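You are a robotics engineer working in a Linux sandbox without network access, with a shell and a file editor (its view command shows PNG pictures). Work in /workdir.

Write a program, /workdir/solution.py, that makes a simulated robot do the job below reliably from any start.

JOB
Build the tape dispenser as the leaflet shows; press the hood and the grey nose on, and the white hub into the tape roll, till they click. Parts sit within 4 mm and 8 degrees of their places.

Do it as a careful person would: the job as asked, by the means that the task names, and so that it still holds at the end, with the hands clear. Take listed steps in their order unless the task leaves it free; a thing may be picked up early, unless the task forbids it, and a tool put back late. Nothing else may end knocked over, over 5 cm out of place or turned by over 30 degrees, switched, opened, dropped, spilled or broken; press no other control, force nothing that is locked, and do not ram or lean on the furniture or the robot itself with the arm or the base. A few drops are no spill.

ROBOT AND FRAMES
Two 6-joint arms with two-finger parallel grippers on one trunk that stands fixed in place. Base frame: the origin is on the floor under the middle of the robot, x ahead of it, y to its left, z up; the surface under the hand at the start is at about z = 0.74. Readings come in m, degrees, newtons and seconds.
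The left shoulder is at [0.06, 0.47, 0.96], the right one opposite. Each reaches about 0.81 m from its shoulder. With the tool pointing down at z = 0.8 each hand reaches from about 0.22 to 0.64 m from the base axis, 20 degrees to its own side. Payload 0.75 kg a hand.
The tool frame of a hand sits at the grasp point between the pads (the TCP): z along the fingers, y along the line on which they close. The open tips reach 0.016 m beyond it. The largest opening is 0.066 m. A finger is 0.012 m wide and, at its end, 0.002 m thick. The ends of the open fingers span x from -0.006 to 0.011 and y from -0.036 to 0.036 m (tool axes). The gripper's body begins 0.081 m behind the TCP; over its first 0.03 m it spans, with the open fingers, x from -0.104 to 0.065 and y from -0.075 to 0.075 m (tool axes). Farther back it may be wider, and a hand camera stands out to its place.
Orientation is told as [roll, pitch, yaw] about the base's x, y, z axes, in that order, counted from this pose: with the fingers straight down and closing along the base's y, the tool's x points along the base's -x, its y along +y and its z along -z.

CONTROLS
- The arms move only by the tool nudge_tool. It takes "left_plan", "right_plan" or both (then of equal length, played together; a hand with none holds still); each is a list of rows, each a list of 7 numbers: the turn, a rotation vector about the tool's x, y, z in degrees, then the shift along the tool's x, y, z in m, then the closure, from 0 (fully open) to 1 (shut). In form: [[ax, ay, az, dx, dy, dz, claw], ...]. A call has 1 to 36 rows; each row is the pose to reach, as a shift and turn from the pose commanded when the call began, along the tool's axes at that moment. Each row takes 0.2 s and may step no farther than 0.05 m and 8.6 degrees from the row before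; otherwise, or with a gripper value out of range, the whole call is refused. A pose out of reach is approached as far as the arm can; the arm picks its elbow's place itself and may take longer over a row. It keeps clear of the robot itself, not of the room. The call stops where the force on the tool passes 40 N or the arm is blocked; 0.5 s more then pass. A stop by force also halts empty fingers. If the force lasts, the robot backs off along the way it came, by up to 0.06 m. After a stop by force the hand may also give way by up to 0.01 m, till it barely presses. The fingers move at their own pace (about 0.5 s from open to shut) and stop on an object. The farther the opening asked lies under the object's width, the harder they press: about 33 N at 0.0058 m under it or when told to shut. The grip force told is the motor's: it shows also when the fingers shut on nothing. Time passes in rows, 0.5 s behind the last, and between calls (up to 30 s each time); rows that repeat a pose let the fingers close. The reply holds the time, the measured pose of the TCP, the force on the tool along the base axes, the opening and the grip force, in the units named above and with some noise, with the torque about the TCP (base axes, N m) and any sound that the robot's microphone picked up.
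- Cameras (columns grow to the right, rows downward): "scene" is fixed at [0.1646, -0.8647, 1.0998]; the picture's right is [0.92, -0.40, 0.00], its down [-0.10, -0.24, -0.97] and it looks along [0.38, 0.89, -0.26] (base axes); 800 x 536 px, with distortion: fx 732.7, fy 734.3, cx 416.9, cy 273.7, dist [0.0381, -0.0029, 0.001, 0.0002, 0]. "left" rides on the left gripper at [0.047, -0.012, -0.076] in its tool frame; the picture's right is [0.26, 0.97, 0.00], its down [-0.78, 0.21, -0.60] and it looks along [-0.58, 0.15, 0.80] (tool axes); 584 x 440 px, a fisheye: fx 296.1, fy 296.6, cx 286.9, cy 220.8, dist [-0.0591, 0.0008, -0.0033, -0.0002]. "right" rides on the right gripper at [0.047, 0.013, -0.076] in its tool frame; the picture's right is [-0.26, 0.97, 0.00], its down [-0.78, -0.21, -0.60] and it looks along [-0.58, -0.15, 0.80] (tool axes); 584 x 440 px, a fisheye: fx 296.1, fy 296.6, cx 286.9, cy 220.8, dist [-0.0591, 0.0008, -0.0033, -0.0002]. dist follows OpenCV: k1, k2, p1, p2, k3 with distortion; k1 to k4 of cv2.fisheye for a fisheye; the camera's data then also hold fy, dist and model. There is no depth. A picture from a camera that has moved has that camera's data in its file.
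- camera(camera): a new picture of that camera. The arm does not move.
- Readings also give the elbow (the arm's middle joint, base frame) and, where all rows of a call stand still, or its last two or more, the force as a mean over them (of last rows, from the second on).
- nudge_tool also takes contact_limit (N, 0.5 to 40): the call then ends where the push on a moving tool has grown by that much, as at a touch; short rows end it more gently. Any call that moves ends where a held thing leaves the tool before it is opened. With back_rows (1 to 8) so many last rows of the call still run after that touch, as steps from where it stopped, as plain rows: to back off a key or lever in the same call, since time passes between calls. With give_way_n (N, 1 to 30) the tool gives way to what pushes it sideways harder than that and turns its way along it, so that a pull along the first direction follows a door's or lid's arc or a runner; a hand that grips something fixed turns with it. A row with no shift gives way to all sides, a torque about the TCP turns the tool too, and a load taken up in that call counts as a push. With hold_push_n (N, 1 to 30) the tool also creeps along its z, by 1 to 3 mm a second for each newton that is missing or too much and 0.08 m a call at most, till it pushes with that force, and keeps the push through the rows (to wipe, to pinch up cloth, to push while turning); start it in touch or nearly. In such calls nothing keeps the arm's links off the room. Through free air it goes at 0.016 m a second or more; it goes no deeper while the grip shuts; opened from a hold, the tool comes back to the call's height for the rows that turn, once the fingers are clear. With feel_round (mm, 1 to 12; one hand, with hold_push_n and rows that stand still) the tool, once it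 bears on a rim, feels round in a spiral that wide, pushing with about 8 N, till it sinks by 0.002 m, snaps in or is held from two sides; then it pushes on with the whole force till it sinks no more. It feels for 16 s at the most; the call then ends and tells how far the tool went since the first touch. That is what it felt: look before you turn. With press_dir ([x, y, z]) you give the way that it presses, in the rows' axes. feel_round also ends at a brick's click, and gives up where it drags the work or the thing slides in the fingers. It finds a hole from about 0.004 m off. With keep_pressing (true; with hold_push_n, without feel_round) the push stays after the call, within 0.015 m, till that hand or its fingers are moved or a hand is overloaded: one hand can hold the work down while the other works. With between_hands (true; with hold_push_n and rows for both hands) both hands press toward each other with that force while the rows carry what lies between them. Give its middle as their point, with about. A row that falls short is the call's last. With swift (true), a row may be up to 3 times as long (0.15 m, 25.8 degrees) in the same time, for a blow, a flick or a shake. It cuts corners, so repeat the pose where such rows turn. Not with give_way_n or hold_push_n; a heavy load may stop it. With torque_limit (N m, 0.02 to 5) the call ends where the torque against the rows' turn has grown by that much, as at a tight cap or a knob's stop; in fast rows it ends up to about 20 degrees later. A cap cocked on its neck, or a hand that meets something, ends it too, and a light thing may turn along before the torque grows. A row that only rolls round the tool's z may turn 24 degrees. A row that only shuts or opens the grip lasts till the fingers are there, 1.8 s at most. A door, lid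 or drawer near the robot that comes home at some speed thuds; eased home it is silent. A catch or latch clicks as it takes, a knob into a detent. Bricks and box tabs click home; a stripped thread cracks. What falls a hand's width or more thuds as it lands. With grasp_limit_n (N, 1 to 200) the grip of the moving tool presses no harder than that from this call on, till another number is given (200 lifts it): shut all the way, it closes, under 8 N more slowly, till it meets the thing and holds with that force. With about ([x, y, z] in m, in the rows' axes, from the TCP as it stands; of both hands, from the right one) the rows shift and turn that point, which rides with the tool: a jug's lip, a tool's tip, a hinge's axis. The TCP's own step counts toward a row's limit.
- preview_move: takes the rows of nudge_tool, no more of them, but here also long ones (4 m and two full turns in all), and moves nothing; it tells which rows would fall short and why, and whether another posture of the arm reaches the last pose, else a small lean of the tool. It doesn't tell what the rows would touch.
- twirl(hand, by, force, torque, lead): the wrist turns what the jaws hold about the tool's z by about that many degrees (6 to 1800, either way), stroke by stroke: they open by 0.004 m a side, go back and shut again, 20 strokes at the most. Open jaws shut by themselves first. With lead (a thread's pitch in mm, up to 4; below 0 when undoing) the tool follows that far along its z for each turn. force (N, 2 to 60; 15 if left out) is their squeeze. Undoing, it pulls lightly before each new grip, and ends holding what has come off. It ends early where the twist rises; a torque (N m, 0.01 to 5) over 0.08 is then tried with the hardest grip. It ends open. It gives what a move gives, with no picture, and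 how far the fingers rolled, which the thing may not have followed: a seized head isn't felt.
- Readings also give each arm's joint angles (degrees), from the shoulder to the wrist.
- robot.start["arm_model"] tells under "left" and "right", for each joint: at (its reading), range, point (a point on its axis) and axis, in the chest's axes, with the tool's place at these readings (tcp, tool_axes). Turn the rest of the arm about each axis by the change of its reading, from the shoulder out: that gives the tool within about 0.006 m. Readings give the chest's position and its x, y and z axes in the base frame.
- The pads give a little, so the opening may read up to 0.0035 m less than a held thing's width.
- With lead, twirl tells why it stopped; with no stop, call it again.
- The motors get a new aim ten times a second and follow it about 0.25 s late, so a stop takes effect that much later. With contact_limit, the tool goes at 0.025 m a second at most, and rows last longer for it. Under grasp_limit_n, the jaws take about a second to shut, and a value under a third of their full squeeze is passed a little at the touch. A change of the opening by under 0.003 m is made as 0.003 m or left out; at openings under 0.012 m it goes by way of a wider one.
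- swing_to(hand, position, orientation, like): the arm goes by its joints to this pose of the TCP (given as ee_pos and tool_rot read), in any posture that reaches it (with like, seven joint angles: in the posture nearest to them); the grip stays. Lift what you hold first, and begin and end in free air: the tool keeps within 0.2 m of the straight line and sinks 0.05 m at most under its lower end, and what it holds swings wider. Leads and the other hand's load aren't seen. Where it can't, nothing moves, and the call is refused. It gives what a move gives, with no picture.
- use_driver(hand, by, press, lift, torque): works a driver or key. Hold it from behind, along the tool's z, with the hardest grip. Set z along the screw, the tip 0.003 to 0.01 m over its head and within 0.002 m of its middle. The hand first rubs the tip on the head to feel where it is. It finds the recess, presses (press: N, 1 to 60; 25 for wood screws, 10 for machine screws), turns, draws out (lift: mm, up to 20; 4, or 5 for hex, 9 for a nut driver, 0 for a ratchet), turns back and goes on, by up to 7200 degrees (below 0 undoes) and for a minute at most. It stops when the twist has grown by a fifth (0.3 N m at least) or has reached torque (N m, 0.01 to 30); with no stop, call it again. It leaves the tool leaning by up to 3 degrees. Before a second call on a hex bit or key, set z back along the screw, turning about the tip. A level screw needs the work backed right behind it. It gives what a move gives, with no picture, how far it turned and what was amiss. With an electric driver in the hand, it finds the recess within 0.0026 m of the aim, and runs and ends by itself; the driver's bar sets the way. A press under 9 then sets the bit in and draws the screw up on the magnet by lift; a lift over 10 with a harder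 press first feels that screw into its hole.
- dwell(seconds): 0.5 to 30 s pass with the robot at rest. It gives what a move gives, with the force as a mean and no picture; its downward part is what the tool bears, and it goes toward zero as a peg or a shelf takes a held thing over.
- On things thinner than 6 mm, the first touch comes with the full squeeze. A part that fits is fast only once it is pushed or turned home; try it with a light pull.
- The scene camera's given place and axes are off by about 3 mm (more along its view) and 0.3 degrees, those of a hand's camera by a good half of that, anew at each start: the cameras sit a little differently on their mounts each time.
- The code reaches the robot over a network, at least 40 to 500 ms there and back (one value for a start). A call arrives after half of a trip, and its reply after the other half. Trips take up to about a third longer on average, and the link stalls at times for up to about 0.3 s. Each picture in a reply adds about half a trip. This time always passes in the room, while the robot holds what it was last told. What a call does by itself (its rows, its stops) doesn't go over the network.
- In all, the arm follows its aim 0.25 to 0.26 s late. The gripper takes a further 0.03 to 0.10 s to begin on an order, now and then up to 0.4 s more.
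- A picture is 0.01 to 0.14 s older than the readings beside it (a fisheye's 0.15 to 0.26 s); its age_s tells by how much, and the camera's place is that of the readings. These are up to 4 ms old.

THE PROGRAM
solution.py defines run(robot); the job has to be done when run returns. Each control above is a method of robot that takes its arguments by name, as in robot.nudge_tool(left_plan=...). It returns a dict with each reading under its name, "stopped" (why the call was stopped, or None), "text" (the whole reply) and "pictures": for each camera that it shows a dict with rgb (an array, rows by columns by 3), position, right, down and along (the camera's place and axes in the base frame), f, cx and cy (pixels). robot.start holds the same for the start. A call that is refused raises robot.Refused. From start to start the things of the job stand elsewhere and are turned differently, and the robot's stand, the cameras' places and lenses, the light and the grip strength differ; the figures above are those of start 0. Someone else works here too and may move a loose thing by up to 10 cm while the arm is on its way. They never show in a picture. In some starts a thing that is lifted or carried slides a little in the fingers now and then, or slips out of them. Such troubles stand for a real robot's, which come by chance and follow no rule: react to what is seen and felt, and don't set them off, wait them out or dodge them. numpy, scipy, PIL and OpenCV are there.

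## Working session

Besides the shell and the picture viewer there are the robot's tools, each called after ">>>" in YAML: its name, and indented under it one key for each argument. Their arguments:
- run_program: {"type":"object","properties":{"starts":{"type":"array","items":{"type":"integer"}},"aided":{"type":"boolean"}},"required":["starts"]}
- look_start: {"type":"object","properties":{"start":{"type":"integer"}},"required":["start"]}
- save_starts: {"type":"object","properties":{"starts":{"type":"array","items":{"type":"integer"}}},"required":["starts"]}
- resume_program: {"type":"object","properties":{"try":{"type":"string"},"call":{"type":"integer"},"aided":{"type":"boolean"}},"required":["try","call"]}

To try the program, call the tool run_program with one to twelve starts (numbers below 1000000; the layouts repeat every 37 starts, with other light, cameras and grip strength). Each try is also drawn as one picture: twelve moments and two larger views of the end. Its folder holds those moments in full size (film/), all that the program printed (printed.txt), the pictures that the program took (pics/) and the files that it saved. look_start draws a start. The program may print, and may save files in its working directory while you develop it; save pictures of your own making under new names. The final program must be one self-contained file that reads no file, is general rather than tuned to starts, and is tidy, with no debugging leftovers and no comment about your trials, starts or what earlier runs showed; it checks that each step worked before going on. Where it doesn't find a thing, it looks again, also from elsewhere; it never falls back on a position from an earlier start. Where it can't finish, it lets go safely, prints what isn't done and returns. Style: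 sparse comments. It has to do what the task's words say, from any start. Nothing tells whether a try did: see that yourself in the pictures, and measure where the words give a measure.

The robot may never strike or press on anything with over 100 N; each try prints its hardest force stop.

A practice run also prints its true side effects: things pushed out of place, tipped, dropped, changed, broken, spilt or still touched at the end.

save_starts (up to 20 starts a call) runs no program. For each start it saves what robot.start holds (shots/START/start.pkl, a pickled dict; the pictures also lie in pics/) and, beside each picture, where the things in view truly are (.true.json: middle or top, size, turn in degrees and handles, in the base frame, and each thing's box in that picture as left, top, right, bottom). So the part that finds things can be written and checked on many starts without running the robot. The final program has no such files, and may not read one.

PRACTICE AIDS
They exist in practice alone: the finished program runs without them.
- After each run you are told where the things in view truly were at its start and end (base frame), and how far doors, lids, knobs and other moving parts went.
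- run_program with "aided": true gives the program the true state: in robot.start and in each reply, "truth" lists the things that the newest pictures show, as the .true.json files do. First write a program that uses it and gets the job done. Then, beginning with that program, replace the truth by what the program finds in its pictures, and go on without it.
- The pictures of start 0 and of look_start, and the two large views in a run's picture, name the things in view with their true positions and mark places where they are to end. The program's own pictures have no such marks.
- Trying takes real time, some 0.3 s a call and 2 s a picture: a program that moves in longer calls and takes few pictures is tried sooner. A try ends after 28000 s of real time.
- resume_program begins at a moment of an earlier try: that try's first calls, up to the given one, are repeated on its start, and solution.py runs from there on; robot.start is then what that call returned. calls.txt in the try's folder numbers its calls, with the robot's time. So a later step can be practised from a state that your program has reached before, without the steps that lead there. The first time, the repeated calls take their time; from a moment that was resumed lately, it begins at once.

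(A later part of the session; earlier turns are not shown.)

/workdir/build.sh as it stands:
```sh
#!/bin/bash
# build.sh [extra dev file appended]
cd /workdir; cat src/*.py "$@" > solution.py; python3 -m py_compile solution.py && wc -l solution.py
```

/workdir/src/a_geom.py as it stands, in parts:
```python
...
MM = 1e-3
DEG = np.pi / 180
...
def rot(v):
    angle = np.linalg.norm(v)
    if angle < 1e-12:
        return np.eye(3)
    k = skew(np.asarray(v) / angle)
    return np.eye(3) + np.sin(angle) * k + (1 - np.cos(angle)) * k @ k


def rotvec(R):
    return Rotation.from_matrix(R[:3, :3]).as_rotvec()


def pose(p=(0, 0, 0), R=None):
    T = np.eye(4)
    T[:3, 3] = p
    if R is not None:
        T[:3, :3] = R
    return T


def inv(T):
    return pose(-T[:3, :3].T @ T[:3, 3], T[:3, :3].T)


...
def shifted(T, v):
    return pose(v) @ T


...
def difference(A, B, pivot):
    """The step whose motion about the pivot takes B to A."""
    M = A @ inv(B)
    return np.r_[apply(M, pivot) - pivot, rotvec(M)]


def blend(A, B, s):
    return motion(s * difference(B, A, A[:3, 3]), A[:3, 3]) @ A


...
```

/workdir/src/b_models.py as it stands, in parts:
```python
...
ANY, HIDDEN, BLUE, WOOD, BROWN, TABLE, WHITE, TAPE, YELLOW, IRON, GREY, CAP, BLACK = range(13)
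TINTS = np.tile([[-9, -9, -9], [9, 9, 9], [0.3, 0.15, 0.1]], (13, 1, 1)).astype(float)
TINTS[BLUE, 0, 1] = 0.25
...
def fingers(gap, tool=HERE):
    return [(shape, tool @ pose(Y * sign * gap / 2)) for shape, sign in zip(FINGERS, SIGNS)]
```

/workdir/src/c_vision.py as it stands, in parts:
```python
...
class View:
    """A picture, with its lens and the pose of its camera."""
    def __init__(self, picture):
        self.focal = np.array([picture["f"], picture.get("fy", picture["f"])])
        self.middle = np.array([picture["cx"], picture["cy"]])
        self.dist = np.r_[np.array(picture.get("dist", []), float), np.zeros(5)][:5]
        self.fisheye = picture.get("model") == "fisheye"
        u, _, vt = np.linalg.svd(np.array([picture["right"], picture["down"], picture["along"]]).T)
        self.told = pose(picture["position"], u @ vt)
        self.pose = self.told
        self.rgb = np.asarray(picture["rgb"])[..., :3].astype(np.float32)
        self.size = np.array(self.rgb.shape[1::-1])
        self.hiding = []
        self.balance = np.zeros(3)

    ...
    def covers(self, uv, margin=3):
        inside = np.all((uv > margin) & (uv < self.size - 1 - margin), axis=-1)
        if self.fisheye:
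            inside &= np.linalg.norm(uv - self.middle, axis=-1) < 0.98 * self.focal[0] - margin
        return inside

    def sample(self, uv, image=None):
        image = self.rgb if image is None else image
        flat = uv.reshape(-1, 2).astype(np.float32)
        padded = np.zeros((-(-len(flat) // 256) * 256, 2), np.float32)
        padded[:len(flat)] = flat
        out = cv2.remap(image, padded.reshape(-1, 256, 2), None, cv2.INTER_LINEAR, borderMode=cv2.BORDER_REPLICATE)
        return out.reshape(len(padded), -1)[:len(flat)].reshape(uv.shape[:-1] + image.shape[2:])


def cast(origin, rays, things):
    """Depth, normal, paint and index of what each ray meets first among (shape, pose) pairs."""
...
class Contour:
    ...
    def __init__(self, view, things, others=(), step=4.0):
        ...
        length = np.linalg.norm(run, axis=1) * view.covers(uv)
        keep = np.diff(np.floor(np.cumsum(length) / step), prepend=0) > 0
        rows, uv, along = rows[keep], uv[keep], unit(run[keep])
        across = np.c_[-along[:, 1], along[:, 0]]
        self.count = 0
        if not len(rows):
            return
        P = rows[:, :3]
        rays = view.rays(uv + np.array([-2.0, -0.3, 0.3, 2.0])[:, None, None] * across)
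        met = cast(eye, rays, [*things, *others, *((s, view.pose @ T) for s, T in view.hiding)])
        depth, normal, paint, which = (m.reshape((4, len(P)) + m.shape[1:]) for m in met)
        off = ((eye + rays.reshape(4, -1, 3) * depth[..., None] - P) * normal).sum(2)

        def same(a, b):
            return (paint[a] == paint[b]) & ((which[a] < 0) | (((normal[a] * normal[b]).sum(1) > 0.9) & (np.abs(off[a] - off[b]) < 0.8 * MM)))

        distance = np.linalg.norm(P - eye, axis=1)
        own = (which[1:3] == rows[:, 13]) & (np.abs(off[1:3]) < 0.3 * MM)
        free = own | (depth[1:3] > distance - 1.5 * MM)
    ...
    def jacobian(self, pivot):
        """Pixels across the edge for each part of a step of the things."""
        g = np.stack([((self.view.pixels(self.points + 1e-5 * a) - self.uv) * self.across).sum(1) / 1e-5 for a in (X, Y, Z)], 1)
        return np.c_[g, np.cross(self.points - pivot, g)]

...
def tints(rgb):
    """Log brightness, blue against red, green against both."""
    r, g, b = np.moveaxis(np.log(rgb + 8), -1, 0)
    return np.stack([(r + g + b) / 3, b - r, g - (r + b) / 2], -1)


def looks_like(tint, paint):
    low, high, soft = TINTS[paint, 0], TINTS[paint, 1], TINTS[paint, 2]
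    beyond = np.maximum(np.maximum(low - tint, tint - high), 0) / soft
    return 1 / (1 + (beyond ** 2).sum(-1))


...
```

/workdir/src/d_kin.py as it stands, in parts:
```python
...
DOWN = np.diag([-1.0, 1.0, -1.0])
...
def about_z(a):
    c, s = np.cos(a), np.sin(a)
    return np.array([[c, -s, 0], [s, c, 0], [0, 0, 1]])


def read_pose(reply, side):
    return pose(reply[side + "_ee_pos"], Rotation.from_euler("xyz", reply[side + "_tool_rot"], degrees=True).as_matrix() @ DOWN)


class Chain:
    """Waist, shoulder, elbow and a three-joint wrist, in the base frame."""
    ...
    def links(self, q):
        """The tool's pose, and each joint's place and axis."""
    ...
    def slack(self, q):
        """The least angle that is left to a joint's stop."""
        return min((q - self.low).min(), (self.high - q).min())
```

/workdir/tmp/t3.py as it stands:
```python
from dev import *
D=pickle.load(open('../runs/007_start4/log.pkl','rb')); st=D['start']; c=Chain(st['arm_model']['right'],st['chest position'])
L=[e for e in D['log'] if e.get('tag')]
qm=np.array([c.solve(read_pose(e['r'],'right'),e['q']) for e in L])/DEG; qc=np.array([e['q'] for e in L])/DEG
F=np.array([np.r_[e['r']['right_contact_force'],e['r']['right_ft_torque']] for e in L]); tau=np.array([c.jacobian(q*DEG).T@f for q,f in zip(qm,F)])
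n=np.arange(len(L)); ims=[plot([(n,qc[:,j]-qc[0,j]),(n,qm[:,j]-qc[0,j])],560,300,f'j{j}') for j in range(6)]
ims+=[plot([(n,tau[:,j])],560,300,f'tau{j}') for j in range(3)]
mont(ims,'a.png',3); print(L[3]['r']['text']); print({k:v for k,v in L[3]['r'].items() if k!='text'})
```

View /workdir/tmp/a.png

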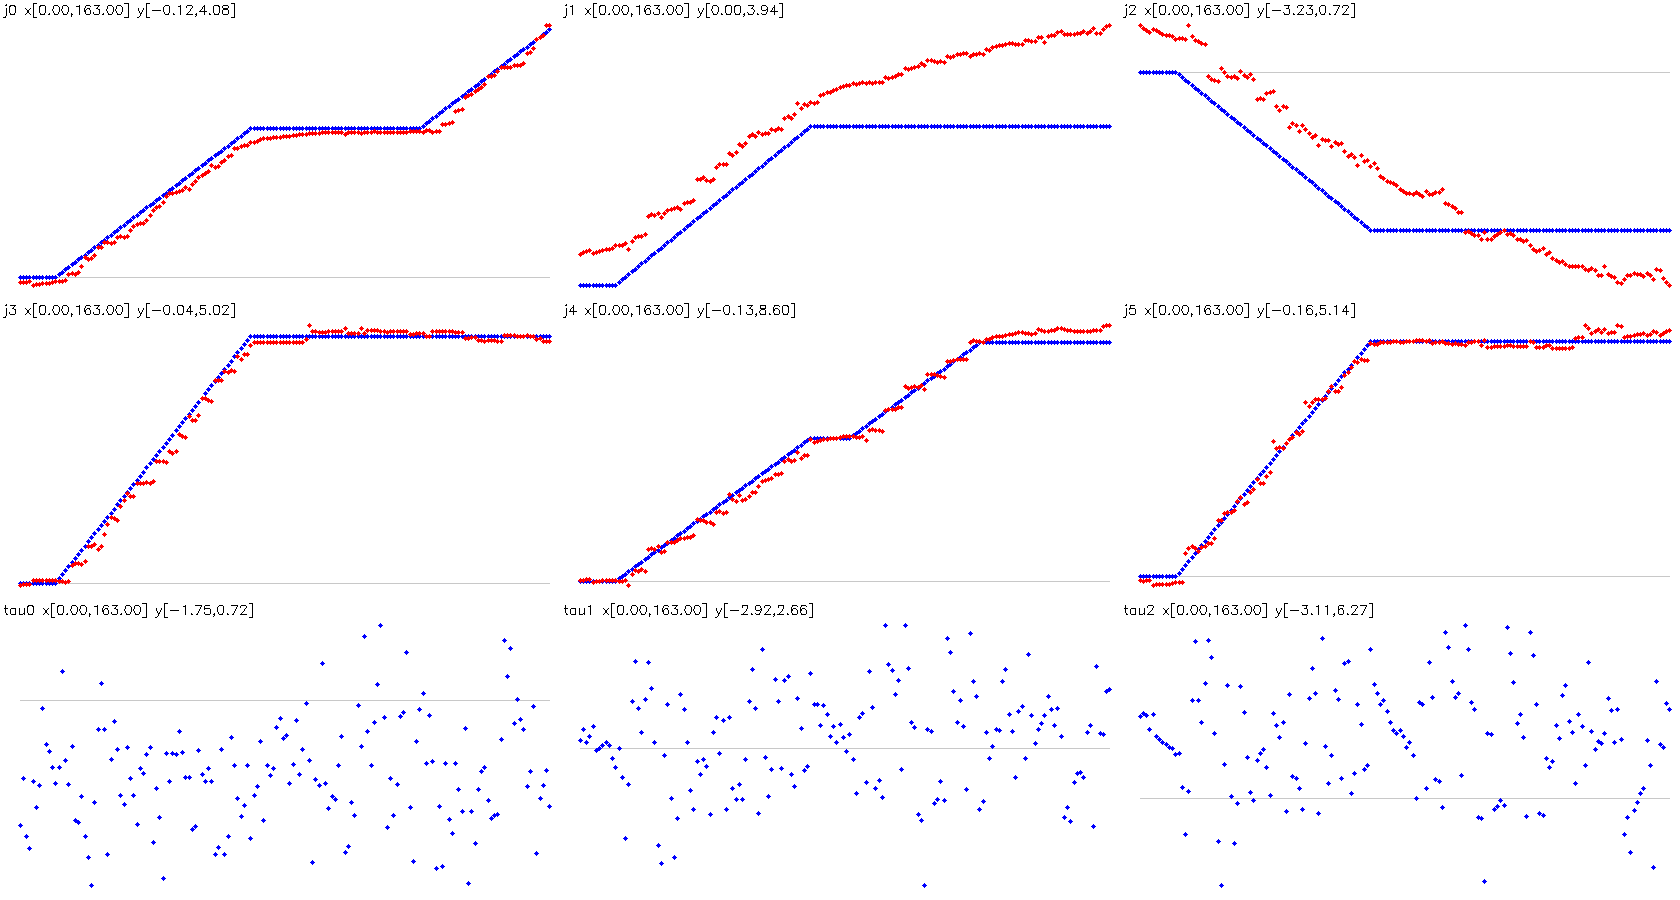

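```bash
cd /workdir/tmp && cat >> t3.py <<'E'
np.set_printoptions(linewidth=200)
for k in list(range(70,100)): print(k,L[k]['tag'][:5],L[k]['r']['time'],'e',(qc-qm)[k],'tau',tau[k])
A=tau[84:]-tau[84:].mean(0); print(np.corrcoef(A.T)); print(A.std(0)); print([np.corrcoef(A[1:,j],A[:-1,j])[0,1].round(2) for j in range(6)])
E
python3 t3.py | tail -39
```

```text
{'stopped': None, 'time': 13.5, 'left_ee_pos': [0.2501, 0.5, 0.9958], 'left_tool_rot': [-0.1, 1.0, -0.1], 'left_contact_force': [6.5, 1.0, -0.6], 'left_mean force': [6.69, 0.55, -0.15], 'left_ft_torque': [0.0, -0.19, 0.07], 'left_finger_gap': 0.0659, 'left_finger_force': 0.1, 'left_joint angles': [-8.8, -30.1, 0.0, 130.4, -0.1, 80.7, -9.0], 'left_elbow': [-0.0379, 0.4547, 1.2491], 'right_ee_pos': [0.4984, -0.1029, 0.9211], 'right_tool_rot': [-1.0, -24.2, 0.4], 'right_contact_force': [-6.2, -8.4, 0.2], 'right_mean force': [-7.89, -8.68, 0.36], 'right_ft_torque': [-0.03, -0.06, 0.01], 'right_finger_gap': 0.0659, 'right_finger_force': 0.1, 'right_joint angles': [46.0, 35.1, 0.0, 67.9, -20.2, 61.7, 53.0], 'right_elbow': [0.2139, -0.311, 1.171], "right joints allow a turn about the tool's z of": [120.0, -220.0], 'chest position': [-0.0, 0.0001, 0.9599], 'chest axes': [[1.0, 0.0, 0.0], [0.0, 1.0, 0.0], [0.0, 0.0, 1.0]]}
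70 fine 68.6 e [ 0.23 -0.35 -1.03  0.27  0.5   0.3 ] tau [-0.61 -0.38  1.19 -0.21  1.26 -0.06]
71 fine 69.4 e [ 0.23 -0.37 -0.96  0.17  0.04  0.05] tau [-1.3   1.63  5.39  0.06  3.71 -0.05]
72 still 70.2 e [ 0.22 -0.34 -1.01  0.12  0.14  0.06] tau [-0.9   0.96  4.1   0.05  3.09 -0.06]
73 still 71.2 e [ 0.21 -0.37 -0.94  0.12  0.1   0.05] tau [-0.81  0.96  3.81  0.05  2.81 -0.06]
74 still 72.0 e [ 0.17 -0.47 -0.82  0.12  0.07  0.02] tau [-0.38  0.49  3.39  0.13  2.66 -0.05]
75 still 72.8 e [ 0.16 -0.49 -0.79  0.12  0.05  0.02] tau [-1.14  0.94  3.53 -0.09  2.59 -0.07]
76 still 73.7 e [ 0.17 -0.52 -0.73  0.12  0.03  0.03] tau [-0.61  0.74  3.15  0.03  2.36 -0.07]
77 still 74.5 e [ 0.15 -0.52 -0.73  0.12  0.03  0.01] tau [-0.71  0.26  2.76 -0.09  2.24 -0.09]
78 still 75.3 e [ 0.14 -0.54 -0.71  0.12  0.03  0.  ] tau [-0.64  0.48  2.46 -0.07  1.89 -0.04]
79 still 76.1 e [ 0.14 -0.56 -0.68  0.12  0.01  0.  ] tau [-0.25  0.15  2.36  0.05  1.96 -0.05]
80 still 76.9 e [ 0.14 -0.59 -0.61  0.12 -0.03  0.01] tau [-0.17  0.53  2.45  0.16  1.84 -0.02]
81 still 77.7 e [ 0.13 -0.6  -0.58  0.12 -0.04  0.01] tau [-0.36  0.26  2.25  0.    1.81 -0.05]
82 still 78.6 e [ 0.12 -0.62 -0.56  0.12 -0.04  0.  ] tau [-0.33 -0.05  1.83 -0.03  1.58 -0.05]
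83 still 79.4 e [ 0.12 -0.62 -0.56  0.12 -0.04  0.  ] tau [-0.78  0.32  2.02 -0.15  1.61 -0.08]
84 wrist 80.2 e [ 0.11 -0.65 -0.54  0.12  0.04 -0.01] tau [-0.6  -0.23  1.57 -0.13  1.46 -0.04]
85 wrist 81.0 e [ 0.11 -0.64 -0.58  0.13  0.14 -0.02] tau [-0.19 -0.95  0.02 -0.15  0.49 -0.04]
86 wrist 81.8 e [ 0.1  -0.65 -0.55  0.12  0.21 -0.03] tau [-0.7   0.67  3.46  0.05  2.59 -0.05]
87 wrist 82.7 e [ 0.09 -0.67 -0.52  0.12  0.27 -0.03] tau [-0.46  0.77  3.39  0.13  2.52 -0.06]
88 wrist 83.5 e [ 0.1  -0.65 -0.58  0.07  0.48 -0.01] tau [-0.02 -0.73  0.37 -0.06  0.68 -0.06]
89 wrist 84.3 e [ 0.07 -0.67 -0.54 -0.22  0.21 -0.01] tau [-0.57  1.66  4.93  0.24  3.23 -0.04]
90 wrist 85.2 e [ 0.07 -0.65 -0.55 -0.09  0.27  0.03] tau [-1.53  0.89  3.65 -0.    2.54  0.  ]
91 wrist 86.0 e [ 0.07 -0.66 -0.57 -0.09  0.38  0.03] tau [-0.75 -0.84  0.69 -0.08  0.88  0.01]
92 wrist 86.8 e [ 0.07 -0.67 -0.58 -0.08  0.48  0.02] tau [-0.8  -0.67  0.62 -0.12  0.75  0.04]
93 wrist 87.7 e [ 0.06 -0.66 -0.61 -0.08  0.58  0.  ] tau [ 0.35 -1.05 -0.32  0.16  0.1   0.03]
94 wrist 88.5 e [ 0.06 -0.74 -0.41 -0.08 -0.04  0.03] tau [-0.78  2.66  6.01  0.44  3.75  0.02]
95 wrist 89.3 e [ 0.06 -0.73 -0.39 -0.08  0.01  0.04] tau [-1.03  1.81  5.46  0.28  3.64  0.04]
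96 wrist 90.1 e [ 0.07 -0.74 -0.36 -0.09  0.08  0.05] tau [-0.91  1.68  4.23  0.17  2.67  0.02]
97 wrist 90.9 e [ 0.06 -0.76 -0.33 -0.09  0.14  0.05] tau [-0.94  1.17  3.65  0.09  2.45  0.01]
98 wrist 91.7 e [ 0.06 -0.79 -0.27 -0.09  0.19  0.06] tau [-0.61  1.48  3.81  0.22  2.43  0.01]
99 wrist 92.5 e [ 0.06 -0.79 -0.27 -0.09  0.27  0.06] tau [-0.34 -0.43  0.84  0.    0.79  0.04]
[[ 1.   -0.74 -0.76 -0.17 -0.76 -0.17]
 [-0.74  1.    0.98  0.72  0.95  0.18]
 [-0.76  0.98  1.    0.71  0.99  0.19]
 [-0.17  0.72  0.71  1.    0.69  0.37]
 [-0.76  0.95  0.99  0.69  1.    0.18]
 [-0.17  0.18  0.19  0.37  0.18  1.  ]]
[0.56 1.15 2.1  0.16 1.21 0.03]
[np.float64(0.38), np.float64(0.33), np.float64(0.36), np.float64(0.34), np.float64(0.36), np.float64(0.61)]
```

```bash
cd /workdir && python3 - <<'E'
s=open('src/b_models.py').read()
a=s.index('TINTS = np.tile'); b=s.index('HERE = ')
s=s[:a]+'''# Lowest and highest tint of each paint, counted from the board's wood.
TINTS = np.array([[(-9, -9, -9), (9, 9, 9)], [(-9, -9, -9), (9, 9, 9)],
                  [(-1.8, 0.55, -0.45), (0.3, 3, -0.08)], [(-1, -0.12, -0.05), (0.7, 0.2, 0.04)],
                  [(-1.8, -0.4, -0.1), (0.1, 0.2, 0.04)], [(-0.9, 0.25, -0.08), (0.7, 0.55, 0.03)],
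                  [(-0.7, 0.1, -0.08), (0.9, 0.55, 0.03)], [(-0.9, -0.25, -0.03), (0.7, 0.4, 0.15)],
                  [(-1, -1.2, 0.12), (0.6, -0.2, 0.5)], [(-1.7, 0.08, -0.12), (-0.25, 0.6, 0.02)],
                  [(-1.5, 0.22, -0.1), (0.3, 0.6, 0.02)], [(-1.5, 0.22, -0.1), (0.3, 0.6, 0.02)],
                  [(-2.6, 0.05, -0.12), (-0.3, 0.6, 0.06)]])
TINT_DOUBT = np.array([0.35, 0.15, 0.08])
WOOD_TINT = np.array([5.0, -0.5, 0.06])
'''+s[b:]
open('src/b_models.py','w').write(s)
s=open('src/c_vision.py').read()
s=s.replace("self.balance = np.zeros(3)","self.balance = WOOD_TINT")
s=s.replace('''    low, high, soft = TINTS[paint, 0], TINTS[paint, 1], TINTS[paint, 2]
    beyond = np.maximum(np.maximum(low - tint, tint - high), 0) / soft
''','''    beyond = np.maximum(np.maximum(TINTS[paint, 0] - tint, tint - TINTS[paint, 1]), 0) / TINT_DOUBT
''')
s=s.replace('''    def sample(self, uv''','''    def meets(self, uv, things):
        """What the pixels should show, with the hand that carries the camera."""
        return cast(self.pose[:3, 3], self.rays(uv), [*things, *((s, self.pose @ T) for s, T in self.hiding)])

    def set_balance(self, things):
        uv = np.mgrid[8:self.size[0]:16, 8:self.size[1]:16].reshape(2, -1).T.astype(float)
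        uv = uv[self.covers(uv, 10)]
        tint = tints(self.sample(uv[self.meets(uv, things)[2] == WOOD]))
        tint = tint[np.abs(tint[:, 1] - WOOD_TINT[1]) < 0.25]
        if len(tint) > 12:
            self.balance = np.median(tint, 0)

    def sample(self, uv''')
s=s.replace('''        padded = np.zeros((-(-len(flat) // 256) * 256, 2), np.float32)''','''        padded = np.zeros((len(flat) // 256 * 256 + 256, 2), np.float32)''')
s=s.replace('''        rays = view.rays(uv + np.array([-2.0, -0.3, 0.3, 2.0])[:, None, None] * across)
        met = cast(eye, rays, [*things, *others, *((s, view.pose @ T) for s, T in view.hiding)])
''','''        beside = uv + np.array([-2.0, -0.3, 0.3, 2.0])[:, None, None] * across
        rays, met = view.rays(beside), view.meets(beside, [*things, *others])
''')
open('src/c_vision.py','w').write(s)
E
cat > src/e_arm.py <<'E'
# ---------------------------------------------------------------- moving an arm

FULL_GAP = 0.066
# How far each joint trails its aim (degrees) when it last went down or up in angle,
# by: 1, the elbow's reach, the wrist's reach, the lever of the tool about the joint.
LAG = np.array([[(-0.17, 0, 0, 0), (-1.25, -3.76, -0.79, -0.33), (-0.13, 3.85, -3.85, 1.08), (-0.2, 0, 0, -2.6), (-0.22, 0, 0, -1.1), (-0.28, 0, 0, 0)],
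                [(0.17, 0, 0, 0), (0.19, -2.09, 1.45, -1.39), (0.69, 1.33, -1.33, -0.74), (0.2, 0, 0, -2.6), (0.36, 0, 0, -1.1), (0.28, 0, 0, 0)]]) * DEG
JOINTS = np.arange(6)
WOBBLE = np.array([0.1, 0.12, 0.15, 0.25, 0.25, 0.3]) * DEG


class Trouble(Exception):
    """A step went wrong in a way that a new attempt may mend."""


class Arm:
    """One arm. Its pictures teach it how far its joints truly stand from their readings."""

    def __init__(self, robot, side, origin):
        start = robot.start
        self.robot, self.side, self.to_work = robot, side, inv(origin)
        self.chain = Chain(start["arm_model"][side], start["chest position"])
        self.q = np.array(start[side + "_joint angles"])[[0, 1, 3, 4, 5, 6]] * self.chain.signs * DEG
        self.way, self.bias, self.claw = np.ones(6, int), np.zeros((2, 6)), 0.0
        # The error: lasting and passing offsets of the joints, and a shift of the whole arm.
        self.error = np.zeros(15)
        self.doubt = np.diag(np.r_[np.array([0.8, 1.2, 1.5, 2, 2.5, 3.5]) * DEG, WOBBLE, np.full(3, 4 * MM)] ** 2)
        self.take_readings(start)
        self.aim, self.adrift = self.q.copy(), True
        self.told_mount = self.mount = inv(read_pose(start, side)) @ View(start["pictures"][side]).told
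        self.held, self.balance, self.heard = None, WOOD_TINT, []

    def take_readings(self, reply):
        q = self.chain.solve(read_pose(reply, self.side), self.q)
        if q is None:
            q = np.array(reply[self.side + "_joint angles"])[[0, 1, 3, 4, 5, 6]] * self.chain.signs * DEG
        keep = np.exp(-np.abs(q - self.q).sum() / (80 * DEG) - 0.01)
        fade = np.r_[np.ones(6), np.full(6, keep), np.ones(3)]
        self.error *= fade
        self.doubt = self.doubt * np.outer(fade, fade) + np.diag((1 - fade ** 2) * np.r_[WOBBLE, WOBBLE, np.zeros(3)] ** 2)
        self.q, self.gap = q, reply[self.side + "_finger_gap"]
        self.force = self.to_work[:3, :3] @ reply.get(self.side + "_mean force", reply[self.side + "_contact_force"])

    def tool_at(self, q):
        """Where the tool truly is, in the work frame, at these readings."""
        return self.to_work @ shifted(self.chain.tool(q + self.error[:6] + self.error[6:12]), self.error[12:])

    @property
    def tool(self):
        return self.tool_at(self.q)

    def solve(self, T, near=None):
        q = self.chain.solve(shifted(inv(self.to_work) @ T, -self.error[12:]), near)
        return None if q is None else q - self.error[:6] - self.error[6:12]

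    def sensitivity(self):
        J = self.chain.jacobian(self.q + self.error[:6])
        return np.kron(np.eye(2), self.to_work[:3, :3]) @ np.c_[J, J, np.eye(6, 3)]

    def tool_doubt(self):
        H = self.sensitivity()
        return H @ self.doubt @ H.T

    def learn(self, tool, cov):
        """Takes in a measured pose of the tool."""
        before, doubt = self.error, self.doubt
        for _ in range(3):
            H = self.sensitivity()
            gain = doubt @ H.T @ np.linalg.inv(H @ doubt @ H.T + cov)
            self.error = before + gain @ (difference(tool, self.tool, self.tool[:3, 3]) + H @ (self.error - before))
        self.doubt = doubt - gain @ H @ doubt

    def lag(self, q, way):
        tool, places, axes = self.chain.links(q)
        elbow, wrist = np.hypot(*(places[2:4] - places[0]).T[:2])
        levers = (np.cross(tool[:3, 3] - places, -Z) * axes).sum(1)
        model = LAG[way, JOINTS]
        return model[:, :3] @ [1, elbow * np.sign((places[2] - places[0]) @ about_z(q[0])[:, 0]), wrist] + model[:, 3] * levers + self.bias[way, JOINTS]

    def send(self, aims, claws=None, **options):
        """Plays joint aims as rows. Tells whether all of them ran."""
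        claws = [self.claw] * len(aims) if claws is None else claws
        rows, last = [], self.aim
        for aim, claw in zip(aims, claws):
            step = difference(self.chain.tool(aim), self.chain.tool(last), self.chain.tool(last)[:3, 3])
            parts = int(max(np.linalg.norm(step[:3]) / 0.047, np.linalg.norm(step[3:]) / (8.2 * DEG))) + 1
            rows += [(last + (aim - last) * (k + 1) / parts, claw) for k in range(parts)]
            last = aim
        while rows:
            back = inv(self.chain.tool(self.aim))
            steps = list(itertools.takewhile(lambda T: np.trace(T[:3, :3]) > -0.7, (back @ self.chain.tool(aim) for aim, _ in rows[:36])))
            plan = [[*(rotvec(T) / DEG).tolist(), *T[:3, 3].tolist(), float(claw)] for T, (_, claw) in zip(steps, rows)]
            reply = self.robot.nudge_tool(**{self.side + "_plan": plan}, **options)
            (self.aim, self.claw), rows = rows[len(plan) - 1], rows[len(plan):]
            self.take_readings(reply)
            self.heard.append(reply["text"])
            if reply["stopped"] or any("out of reach" in key for key in reply):
                self.aim, self.adrift = self.q.copy(), True
                return False
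        return True

    def aims_along(self, points):
        """Aims that take the joints through the points in spite of their friction."""
        aims, aim, anchor = [], self.aim, self.q.copy()
        for q in points:
            moving = np.abs(q - anchor) > 0.06 * DEG
            self.way = np.where(moving, q > anchor, self.way).astype(int)
            aim, anchor = np.where(moving, q + self.lag(q, self.way), aim), np.where(moving, q, anchor)
            aims.append(aim)
        return aims

    def rows_through(self, points, speed):
        """Points a row apart along a line of joint angles, slowing down at its end."""
        points = np.array([self.q, *points])
        poses = [self.chain.tool(q) for q in points]
        steps = np.array([difference(b, a, a[:3, 3]) for a, b in zip(poses, poses[1:])])
        turned = np.maximum(np.linalg.norm(steps[:, 3:], axis=1), np.abs(np.diff(points, axis=0)).max(1))
        along = np.r_[0, np.cumsum(np.maximum(np.linalg.norm(steps[:, :3], axis=1), 0.27 * turned) + 1e-9)]
        pace = np.ones(max(1, int(np.ceil(along[-1] / (0.2 * speed)))) + 2 * (speed > 0.05))
        if speed > 0.05:
            pace[0], pace[-2:] = 0.6, (0.6, 0.25)
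        marks = np.cumsum(pace) / pace.sum() * along[-1]
        return np.array([np.interp(marks, along, points[:, j]) for j in JOINTS]).T

    def follow(self, points, speed=0.18, free=True):
        """Moves through joint angles, at a speed in m/s."""
        before = self.q
        rows = self.rows_through(points, speed)
        if not self.send(self.aims_along(rows)):
            raise Trouble(f"the {self.side} arm was stopped on its way")
        if free:
            last_leg = np.abs(rows[-1] - (rows[-4] if len(rows) > 3 else before)) > 0.3 * DEG
            miss = np.clip(rows[-1] - self.q, -1.5 * DEG, 1.5 * DEG) * last_leg
            self.bias[self.way, JOINTS] += 0.6 * miss
            self.bias[1 - self.way, JOINTS] += 0.2 * miss

    def line(self, start, end, near=None):
        """Joint angles along a straight line of the tool."""
        step = difference(end, start, start[:3, 3])
        count = int(max(np.linalg.norm(step[:3]) / 0.012, np.linalg.norm(step[3:]) / (5 * DEG))) + 1
        points = [self.q if near is None else near]
        for k in range(count):
            points.append(self.solve(blend(start, end, (k + 1) / count), points[-1]))
            if points[-1] is None or self.chain.slack(points[-1]) < DEG:
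                raise Trouble(f"the {self.side} arm can't reach that far")
        return points[1:]

    def glide(self, T, speed=0.04, free=True):
        self.follow(self.line(self.tool, T), speed, free)

    def swing(self, q):
        """Goes through free air by the robot's own joint move, which also makes the aim known again."""
        T = self.chain.tool(q)
        angles = Rotation.from_matrix(T[:3, :3] @ DOWN).as_euler("xyz", degrees=True)
        like = np.insert(q * self.chain.signs / DEG, 2, 0)
        reply = self.robot.swing_to(hand=self.side, position=T[:3, 3].tolist(), orientation=angles.tolist(), like=like.tolist())
        self.way, self.q = (q > self.q).astype(int), q
        self.take_readings(reply)
        self.aim, self.adrift = q, bool(reply["stopped"])

    def set_gap(self, gap, **options):
        claw = float(np.clip(1 - gap / FULL_GAP, 0, 1))
        self.send([self.aim] * 3, [claw] * 3, **options)

    def picture(self):
        view = View(self.robot.camera(camera=self.side)["pictures"][self.side])
        return self.place_view(view)

    def place_view(self, view):
        """Gives a picture of the hand's camera its place in the work frame."""
        q = self.chain.solve(view.told @ inv(self.told_mount), self.q)
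        self.q = self.q if q is None else q
        view.pose, view.balance = self.tool @ self.mount, self.balance
        view.hiding = fingers(self.gap, inv(self.mount))
        if self.held:
            view.hiding.append((self.held.shape, inv(self.mount) @ self.held.grip))
        return view


E
cat > tmp/rec.py <<'E'
import pickle, time, traceback
class Recorder:
    def __init__(self, robot):
        self.robot, self.start, self.log, self.Refused = robot, robot.start, [], robot.Refused
    def __getattr__(self, name):
        def call(**kw):
            r = getattr(self.robot, name)(**kw)
            self.log.append((name, kw, {k: ({c: {a: b for a, b in p.items() if a != 'rgb'} for c, p in v.items()} if k == 'pictures' else v) for k, v in r.items()}))
            return r
        return call
    def save(self, **more):
        st = {k: ({c: {a: b for a, b in p.items() if a != 'rgb'} for c, p in v.items()} if k == 'pictures' else v) for k, v in self.start.items()}
        pickle.dump(dict(start=st, log=self.log, **more), open('log.pkl', 'wb'))
np.set_printoptions(precision=2, suppress=True, linewidth=170)
def fmt(s): return np.r_[np.asarray(s)[:3]*1e3,np.degrees(np.asarray(s)[3:])]
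E
cat > tmp/p_ilc.py <<'E'
def run(robot):
    robot=Recorder(robot); data=[]
    try:
        A={s:Arm(robot,s,pose((0.5,0,0.749))) for s in('left','right')}
        for s,sg in(('left',1),('right',-1)): A[s].swing(A[s].chain.solve(pose((0.28,0.42*sg,1.0),DOWN)))
        a=A['right']
        for p,tilt,yaw in (((0,-0.05,0.15),40,0),((-0.05,-0.12,0.15),20,0),((0.05,0.0,0.15),55,180),((-0.12,-0.25,0.15),0,0)):
            T=pose(p,rot(X*tilt*DEG)@about_z((yaw-90)*DEG)@DOWN); q=a.solve(T)
            if q is None or a.chain.slack(q)<0.05: T=T@pose(R=about_z(np.pi)); q=a.solve(T)
            print('posture',q/DEG)
            up=shifted(T,Z*0.03); a.follow([a.solve(up,q)])
            for mode in(0,1,2):
                corr=np.zeros(6)
                for k in range(5):
                    qa,qb=a.solve(shifted(T,Z*0.025),q),a.solve(shifted(T,Z*0.010),q)
                    way=np.where(q>qb,1,-1)
                    if mode:
                        qb=np.where(np.abs(q-qb)<0.3*DEG,q,qb); qa=qb-way*np.maximum(np.abs(qb-qa),0.9*DEG)
                    a.follow([qa+corr],0.05,free=False)
                    a.follow([qb+corr,q+corr],0.05 if mode==2 else 0.025,free=False)
                    print(mode,k,fmt(difference(a.tool,T,T[:3,3])),(a.q-q)/DEG,a.force); corr+=q-a.q
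    finally: robot.save()
E
./build.sh tmp/rec.py tmp/p_ilc.py
```

```text
808 solution.py
```

>>> run_program:
  starts: [4]

```text
start 4: the program ran to its end; ended at 192 s after 128 calls; force stops 0; side effects: none; picture: runs/009_start4/film.png
truly, at the start (base frame, m): side plate middle [0.436, 0.3, 0.792], turned -90.0 degrees; iron weight middle [0.53, 0.199, 0.767], turned 50.0 degrees; side plate middle [0.484, 0.3, 0.792], turned -90.0 degrees; iron weight middle [0.536, -0.015, 0.767], turned 29.0 degrees; guide roller middle [0.33, 0.014, 0.76], turned -90.0 degrees; tape hub middle [0.335, 0.15, 0.778], turned -90.0 degrees; weight hood middle [0.37, -0.102, 0.77], turned -107.0 degrees; grey tape nose middle [0.446, -0.277, 0.748], turned 119.0 degrees; new tape roll middle [0.335, 0.29, 0.779], turned -90.0 degrees; dispenser base middle [0.45, 0.08, 0.76], turned -90.0 degrees; dispenser work board middle [0.41, 0.08, 0.758], turned -90.0 degrees; tape dispenser leaflet middle [0.734, 0.133, 0.873], turned -92.0 degrees
truly, at the end (base frame, m): side plate middle [0.436, 0.3, 0.792], turned -90.0 degrees; iron weight middle [0.53, 0.199, 0.767], turned 50.0 degrees; side plate middle [0.484, 0.3, 0.792], turned -90.0 degrees; iron weight middle [0.536, -0.015, 0.767], turned 29.0 degrees; guide roller middle [0.33, 0.014, 0.76], turned -90.0 degrees; tape hub middle [0.335, 0.15, 0.778], turned -90.0 degrees; weight hood middle [0.37, -0.102, 0.77], turned -107.0 degrees; grey tape nose middle [0.446, -0.277, 0.748], turned 119.0 degrees; new tape roll middle [0.335, 0.29, 0.779], turned -90.0 degrees; black plastic sleeve middle [0.575, -0.417, 0.761], turned -90.0 degrees; rusty reject tab middle [0.575, -0.453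, 0.764], turned -90.0 degrees; black plastic sleeve middle [0.625, -0.399, 0.761], turned -90.0 degrees; black plastic sleeve middle [0.625, -0.471, 0.761], turned -90.0 degrees; dispenser base middle [0.45, 0.08, 0.76], turned -90.0 degrees; dispenser work board middle [0.41, 0.08, 0.758], turned -90.0 degrees
 -3.4  4.7]
0 3 [ 0.4  -0.2   1.9   0.4  -0.45  0.04] [-0.06 -0.33  0.51  0.54 -0.33 -0.85] [4.8 3.2 5.5]
0 4 [-1.3   1.1   0.8  -0.1  -0.06  0.42] [ 0.12  0.1  -0.4  -0.24  0.4   0.12] [5.8 3.2 4.4]
1 0 [ 1.3  0.1  1.2 -0.  -0.   0.1] [-0.07  0.39 -1.01 -0.29  0.49  0.48] [5.1 4.1 4.7]
1 1 [-0.7  -0.8  -0.3   0.2  -0.29 -0.01] [-0.03 -0.51  1.17  0.57 -0.55 -1.02] [4.6 3.  4.4]
1 2 [-0.3   0.5   0.2   0.    0.23 -0.07] [ 0.04  0.06 -0.16 -0.04  0.09  0.35] [5.8 3.2 5. ]
1 3 [ 0.   -0.2  -0.   -0.2  -0.06 -0.08] [ 0.04 -0.1   0.09 -0.27 -0.09  0.17] [6.2 3.9 4.8]
1 4 [ 0.6 -0.2 -0.3 -0.  -0.   0.1] [-0.06  0.24 -0.41 -0.06  0.23  0.06] [5.2 4.1 5.6]
2 0 [ 0.7   0.7   1.4   0.2  -0.17  0.25] [-0.03  0.31 -0.77  0.02  0.36  0.01] [5.  3.  4.8]
2 1 [-1.7   0.1  -0.8  -0.3  -0.06 -0.28] [ 0.2  -0.61  1.19 -0.12 -0.7  -0.1 ] [5.3 3.3 4.8]
2 2 [ 2.1  -0.5  -0.2   0.2   0.17 -0.15] [-0.18  0.47 -0.76  0.1   0.25  0.28] [2.4 0.7 4.9]
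2 3 [-0.9  -1.6   1.4   0.   -0.11  0.14] [-0.1  -0.58  0.87  0.18 -0.04 -0.52] [5.1 3.4 4.9]
2 4 [-0.1   1.9  -0.5   0.2  -0.17 -0.05] [ 0.16  0.18 -0.14  0.21 -0.31 -0.16] [6.1 2.4 4.6]
posture [ 34.51  12.6  105.45   0.    61.95 124.51]
0 0 [ 0.2  0.4 -0.4 -0.2  0.  -0.3] [ 0.12  0.17 -0.16 -0.19  0.11  0.5 ] [2.  2.2 6.1]
0 1 [-0.5 -1.2  0.9  0.1  0.   0.4] [-0.15 -0.29  0.23  0.09  0.   -0.59] [2.4 2.7 5.5]
0 2 [ 1.1  1.5 -0.7 -0.2 -0.2 -0.4] [ 0.23  0.33 -0.33 -0.32 -0.05  0.78] [2.9 1.2 6.5]
0 3 [-1.4 -1.2 -0.4  0.3  0.3  0.1] [-0.24 -0.22  0.41  0.47 -0.11 -0.57] [2.7 2.7 6. ]
0 4 [ 0.3 -0.2 -0.1 -0.3 -0.1  0.4] [ 0.11  0.08 -0.1  -0.34  0.1  -0.13] [1.7 3.  5.2]
1 0 [ 0.8 -0.7  0.1  0.  -0.  -0.1] [-0.15  0.03 -0.07  0.    0.04 -0.05] [2.  2.8 6.3]
1 1 [-1.6 -0.  -0.7 -0.2 -0.1  0.4] [ 0.25 -0.14  0.36 -0.25 -0.19 -0.03] [2.3 1.9 6.8]
1 2 [ 1.6  0.4  0.3  0.1 -0.  -0.2] [-0.13  0.2  -0.35  0.09  0.1   0.03] [1.9 3.1 6. ]
1 3 [-0.4 -0.2 -0.9 -0.1  0.3  0.2] [-0.04  0.18 -0.07  0.1   0.19 -0.28] [1.4 2.9 5.7]
1 4 [ 0.4  0.3  0.5 -0.  -0.2 -0.3] [ 0.06 -0.06 -0.03 -0.13 -0.08  0.42] [2.6 2.3 5.8]
2 0 [ 0.3  0.1  0.5 -0.2 -0.   0.1] [ 0.07  0.07 -0.21 -0.19  0.25  0.06] [2.1 2.7 5.1]
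2 1 [ 0.9 -0.7 -0.   0.2 -0.1 -0.1] [-0.22 -0.06  0.08  0.12 -0.22 -0.17] [3.5 2.2 5.6]
2 2 [ 0.9 -0.5 -0.6 -0.3  0.2 -0. ] [-0.07  0.32 -0.34 -0.15  0.36  0.  ] [2.1 1.7 5.5]
2 3 [-2.1  0.6  0.4  0.2 -0.3  0.1] [ 0.25 -0.47  0.61 -0.01 -0.49  0.16] [2.4 2.1 6.1]
2 4 [-0.3 -0.2 -0.8  0.   0.2 -0.2] [-0.06  0.11  0.02  0.13  0.04  0.08] [2.5 3.3 6.2]
```

```bash
cd /workdir && cut -c1-110 runs/009_start4/printed.txt | head -50
```

```text
posture [ 33.54  41.36  66.87  40.99  54.77 104.24]
0 0 [-0.2  1.1 -0.1  0.3 -0.  -0.1] [ 0.05  0.01  0.13  0.39 -0.28 -0.19] [3.3 2.2 5.7]
0 1 [ 0.9  -1.7  -0.   -0.2   0.08 -0.24] [-0.14 -0.07  0.03 -0.25  0.07  0.29] [3.8 2.8 6.3]
0 2 [-2.    1.2   0.    0.2  -0.08  0.44] [ 0.13 -0.11  0.29  0.36 -0.05 -0.59] [1.4 0.1 4.5]
0 3 [ 0.6   0.5  -0.3  -0.2  -0.08 -0.16] [ 0.09  0.12 -0.25 -0.37 -0.07  0.43] [4.6 2.  5.2]
0 4 [ 1.4  -1.6  -0.4   0.    0.08 -0.14] [-0.22  0.07 -0.05  0.04  0.1  -0.05] [2.8 2.4 5.3]
1 0 [-0.7   1.3  -0.1   0.3   0.15 -0.07] [ 0.07  0.03  0.09  0.42 -0.15 -0.11] [ 0.6 -0.7  4.3]
1 1 [ 0.7  -0.6  -0.5  -0.2  -0.08 -0.26] [-0.   -0.02  0.05 -0.29 -0.19  0.31] [5.7 1.4 4.7]
1 2 [-0.7  -0.4   0.8   0.3  -0.23  0.11] [-0.04 -0.34  0.61  0.46 -0.35 -0.67] [5.3 2.6 4.9]
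1 3 [-0.4   0.1  -0.1  -0.3   0.38  0.12] [ 0.03  0.23 -0.54 -0.39  0.65  0.56] [4.2 1.8 5.5]
1 4 [ 1.3   0.5   0.3   0.   -0.38  0.38] [-0.02  0.24 -0.51 -0.13  0.17 -0.34] [4.9 1.7 5.1]
2 0 [-1.7   1.5   0.6   0.    0.08 -0.14] [ 0.24 -0.19  0.22 -0.04 -0.21  0.34] [5.  1.9 5.4]
2 1 [ 1.8  -0.   -0.8  -0.1   0.08  0.26] [-0.13  0.54 -0.89 -0.18  0.59  0.04] [4.8 1.3 5.2]
2 2 [-0.4  -0.9  -0.1   0.3  -0.23 -0.09] [-0.08 -0.36  0.83  0.52 -0.6  -0.69] [4.4 1.9 5.7]
2 3 [ 0.4  -0.5  -0.1  -0.2   0.08 -0.24] [-0.   -0.01 -0.06 -0.29  0.01  0.43] [4.6 1.1 5.3]
2 4 [-0.6   0.1   1.2   0.1   0.15  0.13] [-0.02 -0.07 -0.06  0.12  0.28 -0.01] [5.4 1.6 4.7]
posture [ 35.84  29.6   80.83  18.88  58.95 117.54]
0 0 [ 0.6   1.2   0.1   0.2   0.09 -0.07] [-0.01  0.2  -0.31  0.22  0.07  0.01] [3.  3.  6.4]
0 1 [-1.7  0.5  0.  -0.3  0.  -0.1] [ 0.27 -0.14  0.16 -0.37  0.01  0.53] [3.7 1.4 5.4]
0 2 [ 1.4  -0.6   0.3   0.2   0.09  0.13] [-0.25  0.14 -0.26  0.3   0.21 -0.45] [3.5 1.8 6.1]
0 3 [-1.5  -0.   -0.9   0.   -0.09  0.07] [ 0.12 -0.2   0.52  0.01 -0.4  -0.07] [3.4 2.8 5. ]
0 4 [ 1.2   0.1   0.1  -0.1  -0.09 -0.03] [-0.02  0.16 -0.32 -0.18  0.11  0.12] [3.7 1.8 6.1]
1 0 [0.6  0.3  0.2  0.2  0.09 0.23] [-0.12  0.14 -0.24  0.3   0.18 -0.43] [2.9 2.4 5.7]
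1 1 [ 0.1  0.6 -0.8 -0.1  0.  -0.1] [ 0.09  0.15 -0.11 -0.13 -0.04  0.24] [2.5 2.9 6.2]
1 2 [-0.4  -0.5   0.8   0.1   0.19 -0.03] [-0.09 -0.11  0.05  0.2   0.19 -0.08] [2.5 2.8 5.2]
1 3 [ 0.1  -0.3  -0.1   0.1  -0.19 -0.17] [-0.01 -0.16  0.32  0.01 -0.4   0.03] [3.8 2.2 5.2]
1 4 [ 0.2  0.5  1.   0.  -0.   0. ] [ 0.03  0.02 -0.23 -0.05  0.19  0.12] [3.3 3.  6.3]
2 0 [ 0.8  0.7 -0.4  0.3 -0.  -0. ] [-0.08  0.14 -0.09  0.34 -0.16 -0.27] [2.8 2.6 5.5]
2 1 [-0.9   1.1   0.6  -0.2   0.19 -0.13] [ 0.2   0.07 -0.29 -0.21  0.36  0.55] [2.8 2.7 5.6]
2 2 [-1.3  -1.2  -0.4   0.   -0.19  0.13] [ 0.01 -0.37  0.71 -0.   -0.44 -0.27] [2.6 1.9 5.7]
2 3 [ 2.   -0.7   0.1   0.1   0.19 -0.13] [-0.27  0.26 -0.45  0.19  0.33 -0.11] [3.6 2.2 5.6]
2 4 [-1.7   1.4   0.2   0.   -0.19  0.23] [ 0.28 -0.17  0.25 -0.09 -0.25  0.  ] [2.3 2.9 6.3]
posture [ 32.02  56.98  44.56  55.62  57.3  -80.82]
0 0 [ 0.4  -0.    1.4  -0.1  -0.12  0.14] [-0.01  0.08 -0.49 -0.32  0.3   0.27] [5.5 4.  4.5]
0 1 [ 0.7  -0.5  -0.7   0.1   0.11 -0.44] [-0.04 -0.14  0.48  0.25 -0.46 -0.05] [6.2 2.2 4.7]
0 2 [-0.6   0.2  -1.8  -0.2   0.29  0.11] [ 0.04  0.27 -0.3  -0.2   0.27  0.32] [-5.2 -3.4  4.7]
0 3 [ 0.4  -0.2   1.9   0.4  -0.45  0.04] [-0.06 -0.33  0.51  0.54 -0.33 -0.85] [4.8 3.2 5.5]
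0 4 [-1.3   1.1   0.8  -0.1  -0.06  0.42] [ 0.12  0.1  -0.4  -0.24  0.4   0.12] [5.8 3.2 4.4]
1 0 [ 1.3  0.1  1.2 -0.  -0.   0.1] [-0.07  0.39 -1.01 -0.29  0.49  0.48] [5.1 4.1 4.7]
1 1 [-0.7  -0.8  -0.3   0.2  -0.29 -0.01] [-0.03 -0.51  1.17  0.57 -0.55 -1.02] [4.6 3.  4.4]
1 2 [-0.3   0.5   0.2   0.    0.23 -0.07] [ 0.04  0.06 -0.16 -0.04  0.09  0.35] [5.8 3.2 5. ]
1 3 [ 0.   -0.2  -0.   -0.2  -0.06 -0.08] [ 0.04 -0.1   0.09 -0.27 -0.09  0.17] [6.2 3.9 4.8]
1 4 [ 0.6 -0.2 -0.3 -0.  -0.   0.1] [-0.06  0.24 -0.41 -0.06  0.23  0.06] [5.2 4.1 5.6]
2 0 [ 0.7   0.7   1.4   0.2  -0.17  0.25] [-0.03  0.31 -0.77  0.02  0.36  0.01] [5.  3.  4.8]
2 1 [-1.7   0.1  -0.8  -0.3  -0.06 -0.28] [ 0.2  -0.61  1.19 -0.12 -0.7  -0.1 ] [5.3 3.3 4.8]
2 2 [ 2.1  -0.5  -0.2   0.2   0.17 -0.15] [-0.18  0.47 -0.76  0.1   0.25  0.28] [2.4 0.7 4.9]
2 3 [-0.9  -1.6   1.4   0.   -0.11  0.14] [-0.1  -0.58  0.87  0.18 -0.04 -0.52] [5.1 3.4 4.9]
2 4 [-0.1   1.9  -0.5   0.2  -0.17 -0.05] [ 0.16  0.18 -0.14  0.21 -0.31 -0.16] [6.1 2.4 4.6]
posture [ 34.51  12.6  105.45   0.    61.95 124.51]
0 0 [ 0.2  0.4 -0.4 -0.2  0.  -0.3] [ 0.12  0.17 -0.16 -0.19  0.11  0.5 ] [2.  2.2 6.1]
```

```bash
cd /workdir && cat > tmp/p_ilc.py <<'E'
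def run(robot):
    robot=Recorder(robot); data=[]
    try:
        A={s:Arm(robot,s,pose((0.5,0,0.749))) for s in('left','right')}
        for s,sg in(('left',1),('right',-1)): A[s].swing(A[s].chain.solve(pose((0.28,0.42*sg,1.0),DOWN)))
        a=A['right']
        for p,tilt,yaw in (((0,-0.05,0.15),40,0),((0.05,0.0,0.15),55,180)):
            T=pose(p,rot(X*tilt*DEG)@about_z((yaw-90)*DEG)@DOWN); q=a.solve(T)
            up=shifted(T,Z*0.03); a.follow([a.solve(up,q)])
            for mode in 'ABCDE':
                E=[];Q=[]
                for k in range(8):
                    qa,qb=a.solve(shifted(T,Z*0.025),q),a.solve(shifted(T,Z*0.010),q)
                    way=np.where(q>qb,1,-1)
                    qb=np.where(np.abs(q-qb)<0.3*DEG,q,qb); qa=qb-way*np.maximum(np.abs(qb-qa),0.9*DEG)
                    a.follow([qa],0.05,free=False)
                    rows=list(a.rows_through([qb,q],0.01 if mode=='D' else 0.025))
                    if mode=='B': rows=rows[:-1]+[q+(rows[-2]-q)*f for f in(0.5,0.25,0.12,0.05,0)]
                    aims=a.aims_along(rows); aims[-1]=q+a.lag(q,a.way)
                    if mode=='C': aims+=[aims[-1]]*10
                    if mode=='E': aims+=[aims[-1]+way*f*DEG*np.array([1,0,1,1,1,1]) for f in(-0.6,0.1,-0.45,-0.05,-0.3,-0.2)]
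                    a.send(aims)
                    E.append(fmt(difference(a.tool,T,T[:3,3]))); Q.append((a.q-q)/DEG)
                print(mode,'mean',np.mean(E,0)[:3],'sd',np.std(E,0),np.std(Q,0))
                if mode=='A': data.append(np.c_[E,Q])
        print(data[1])
    finally: robot.save()
E
./build.sh tmp/rec.py tmp/p_ilc.py
```

```text
813 solution.py
```

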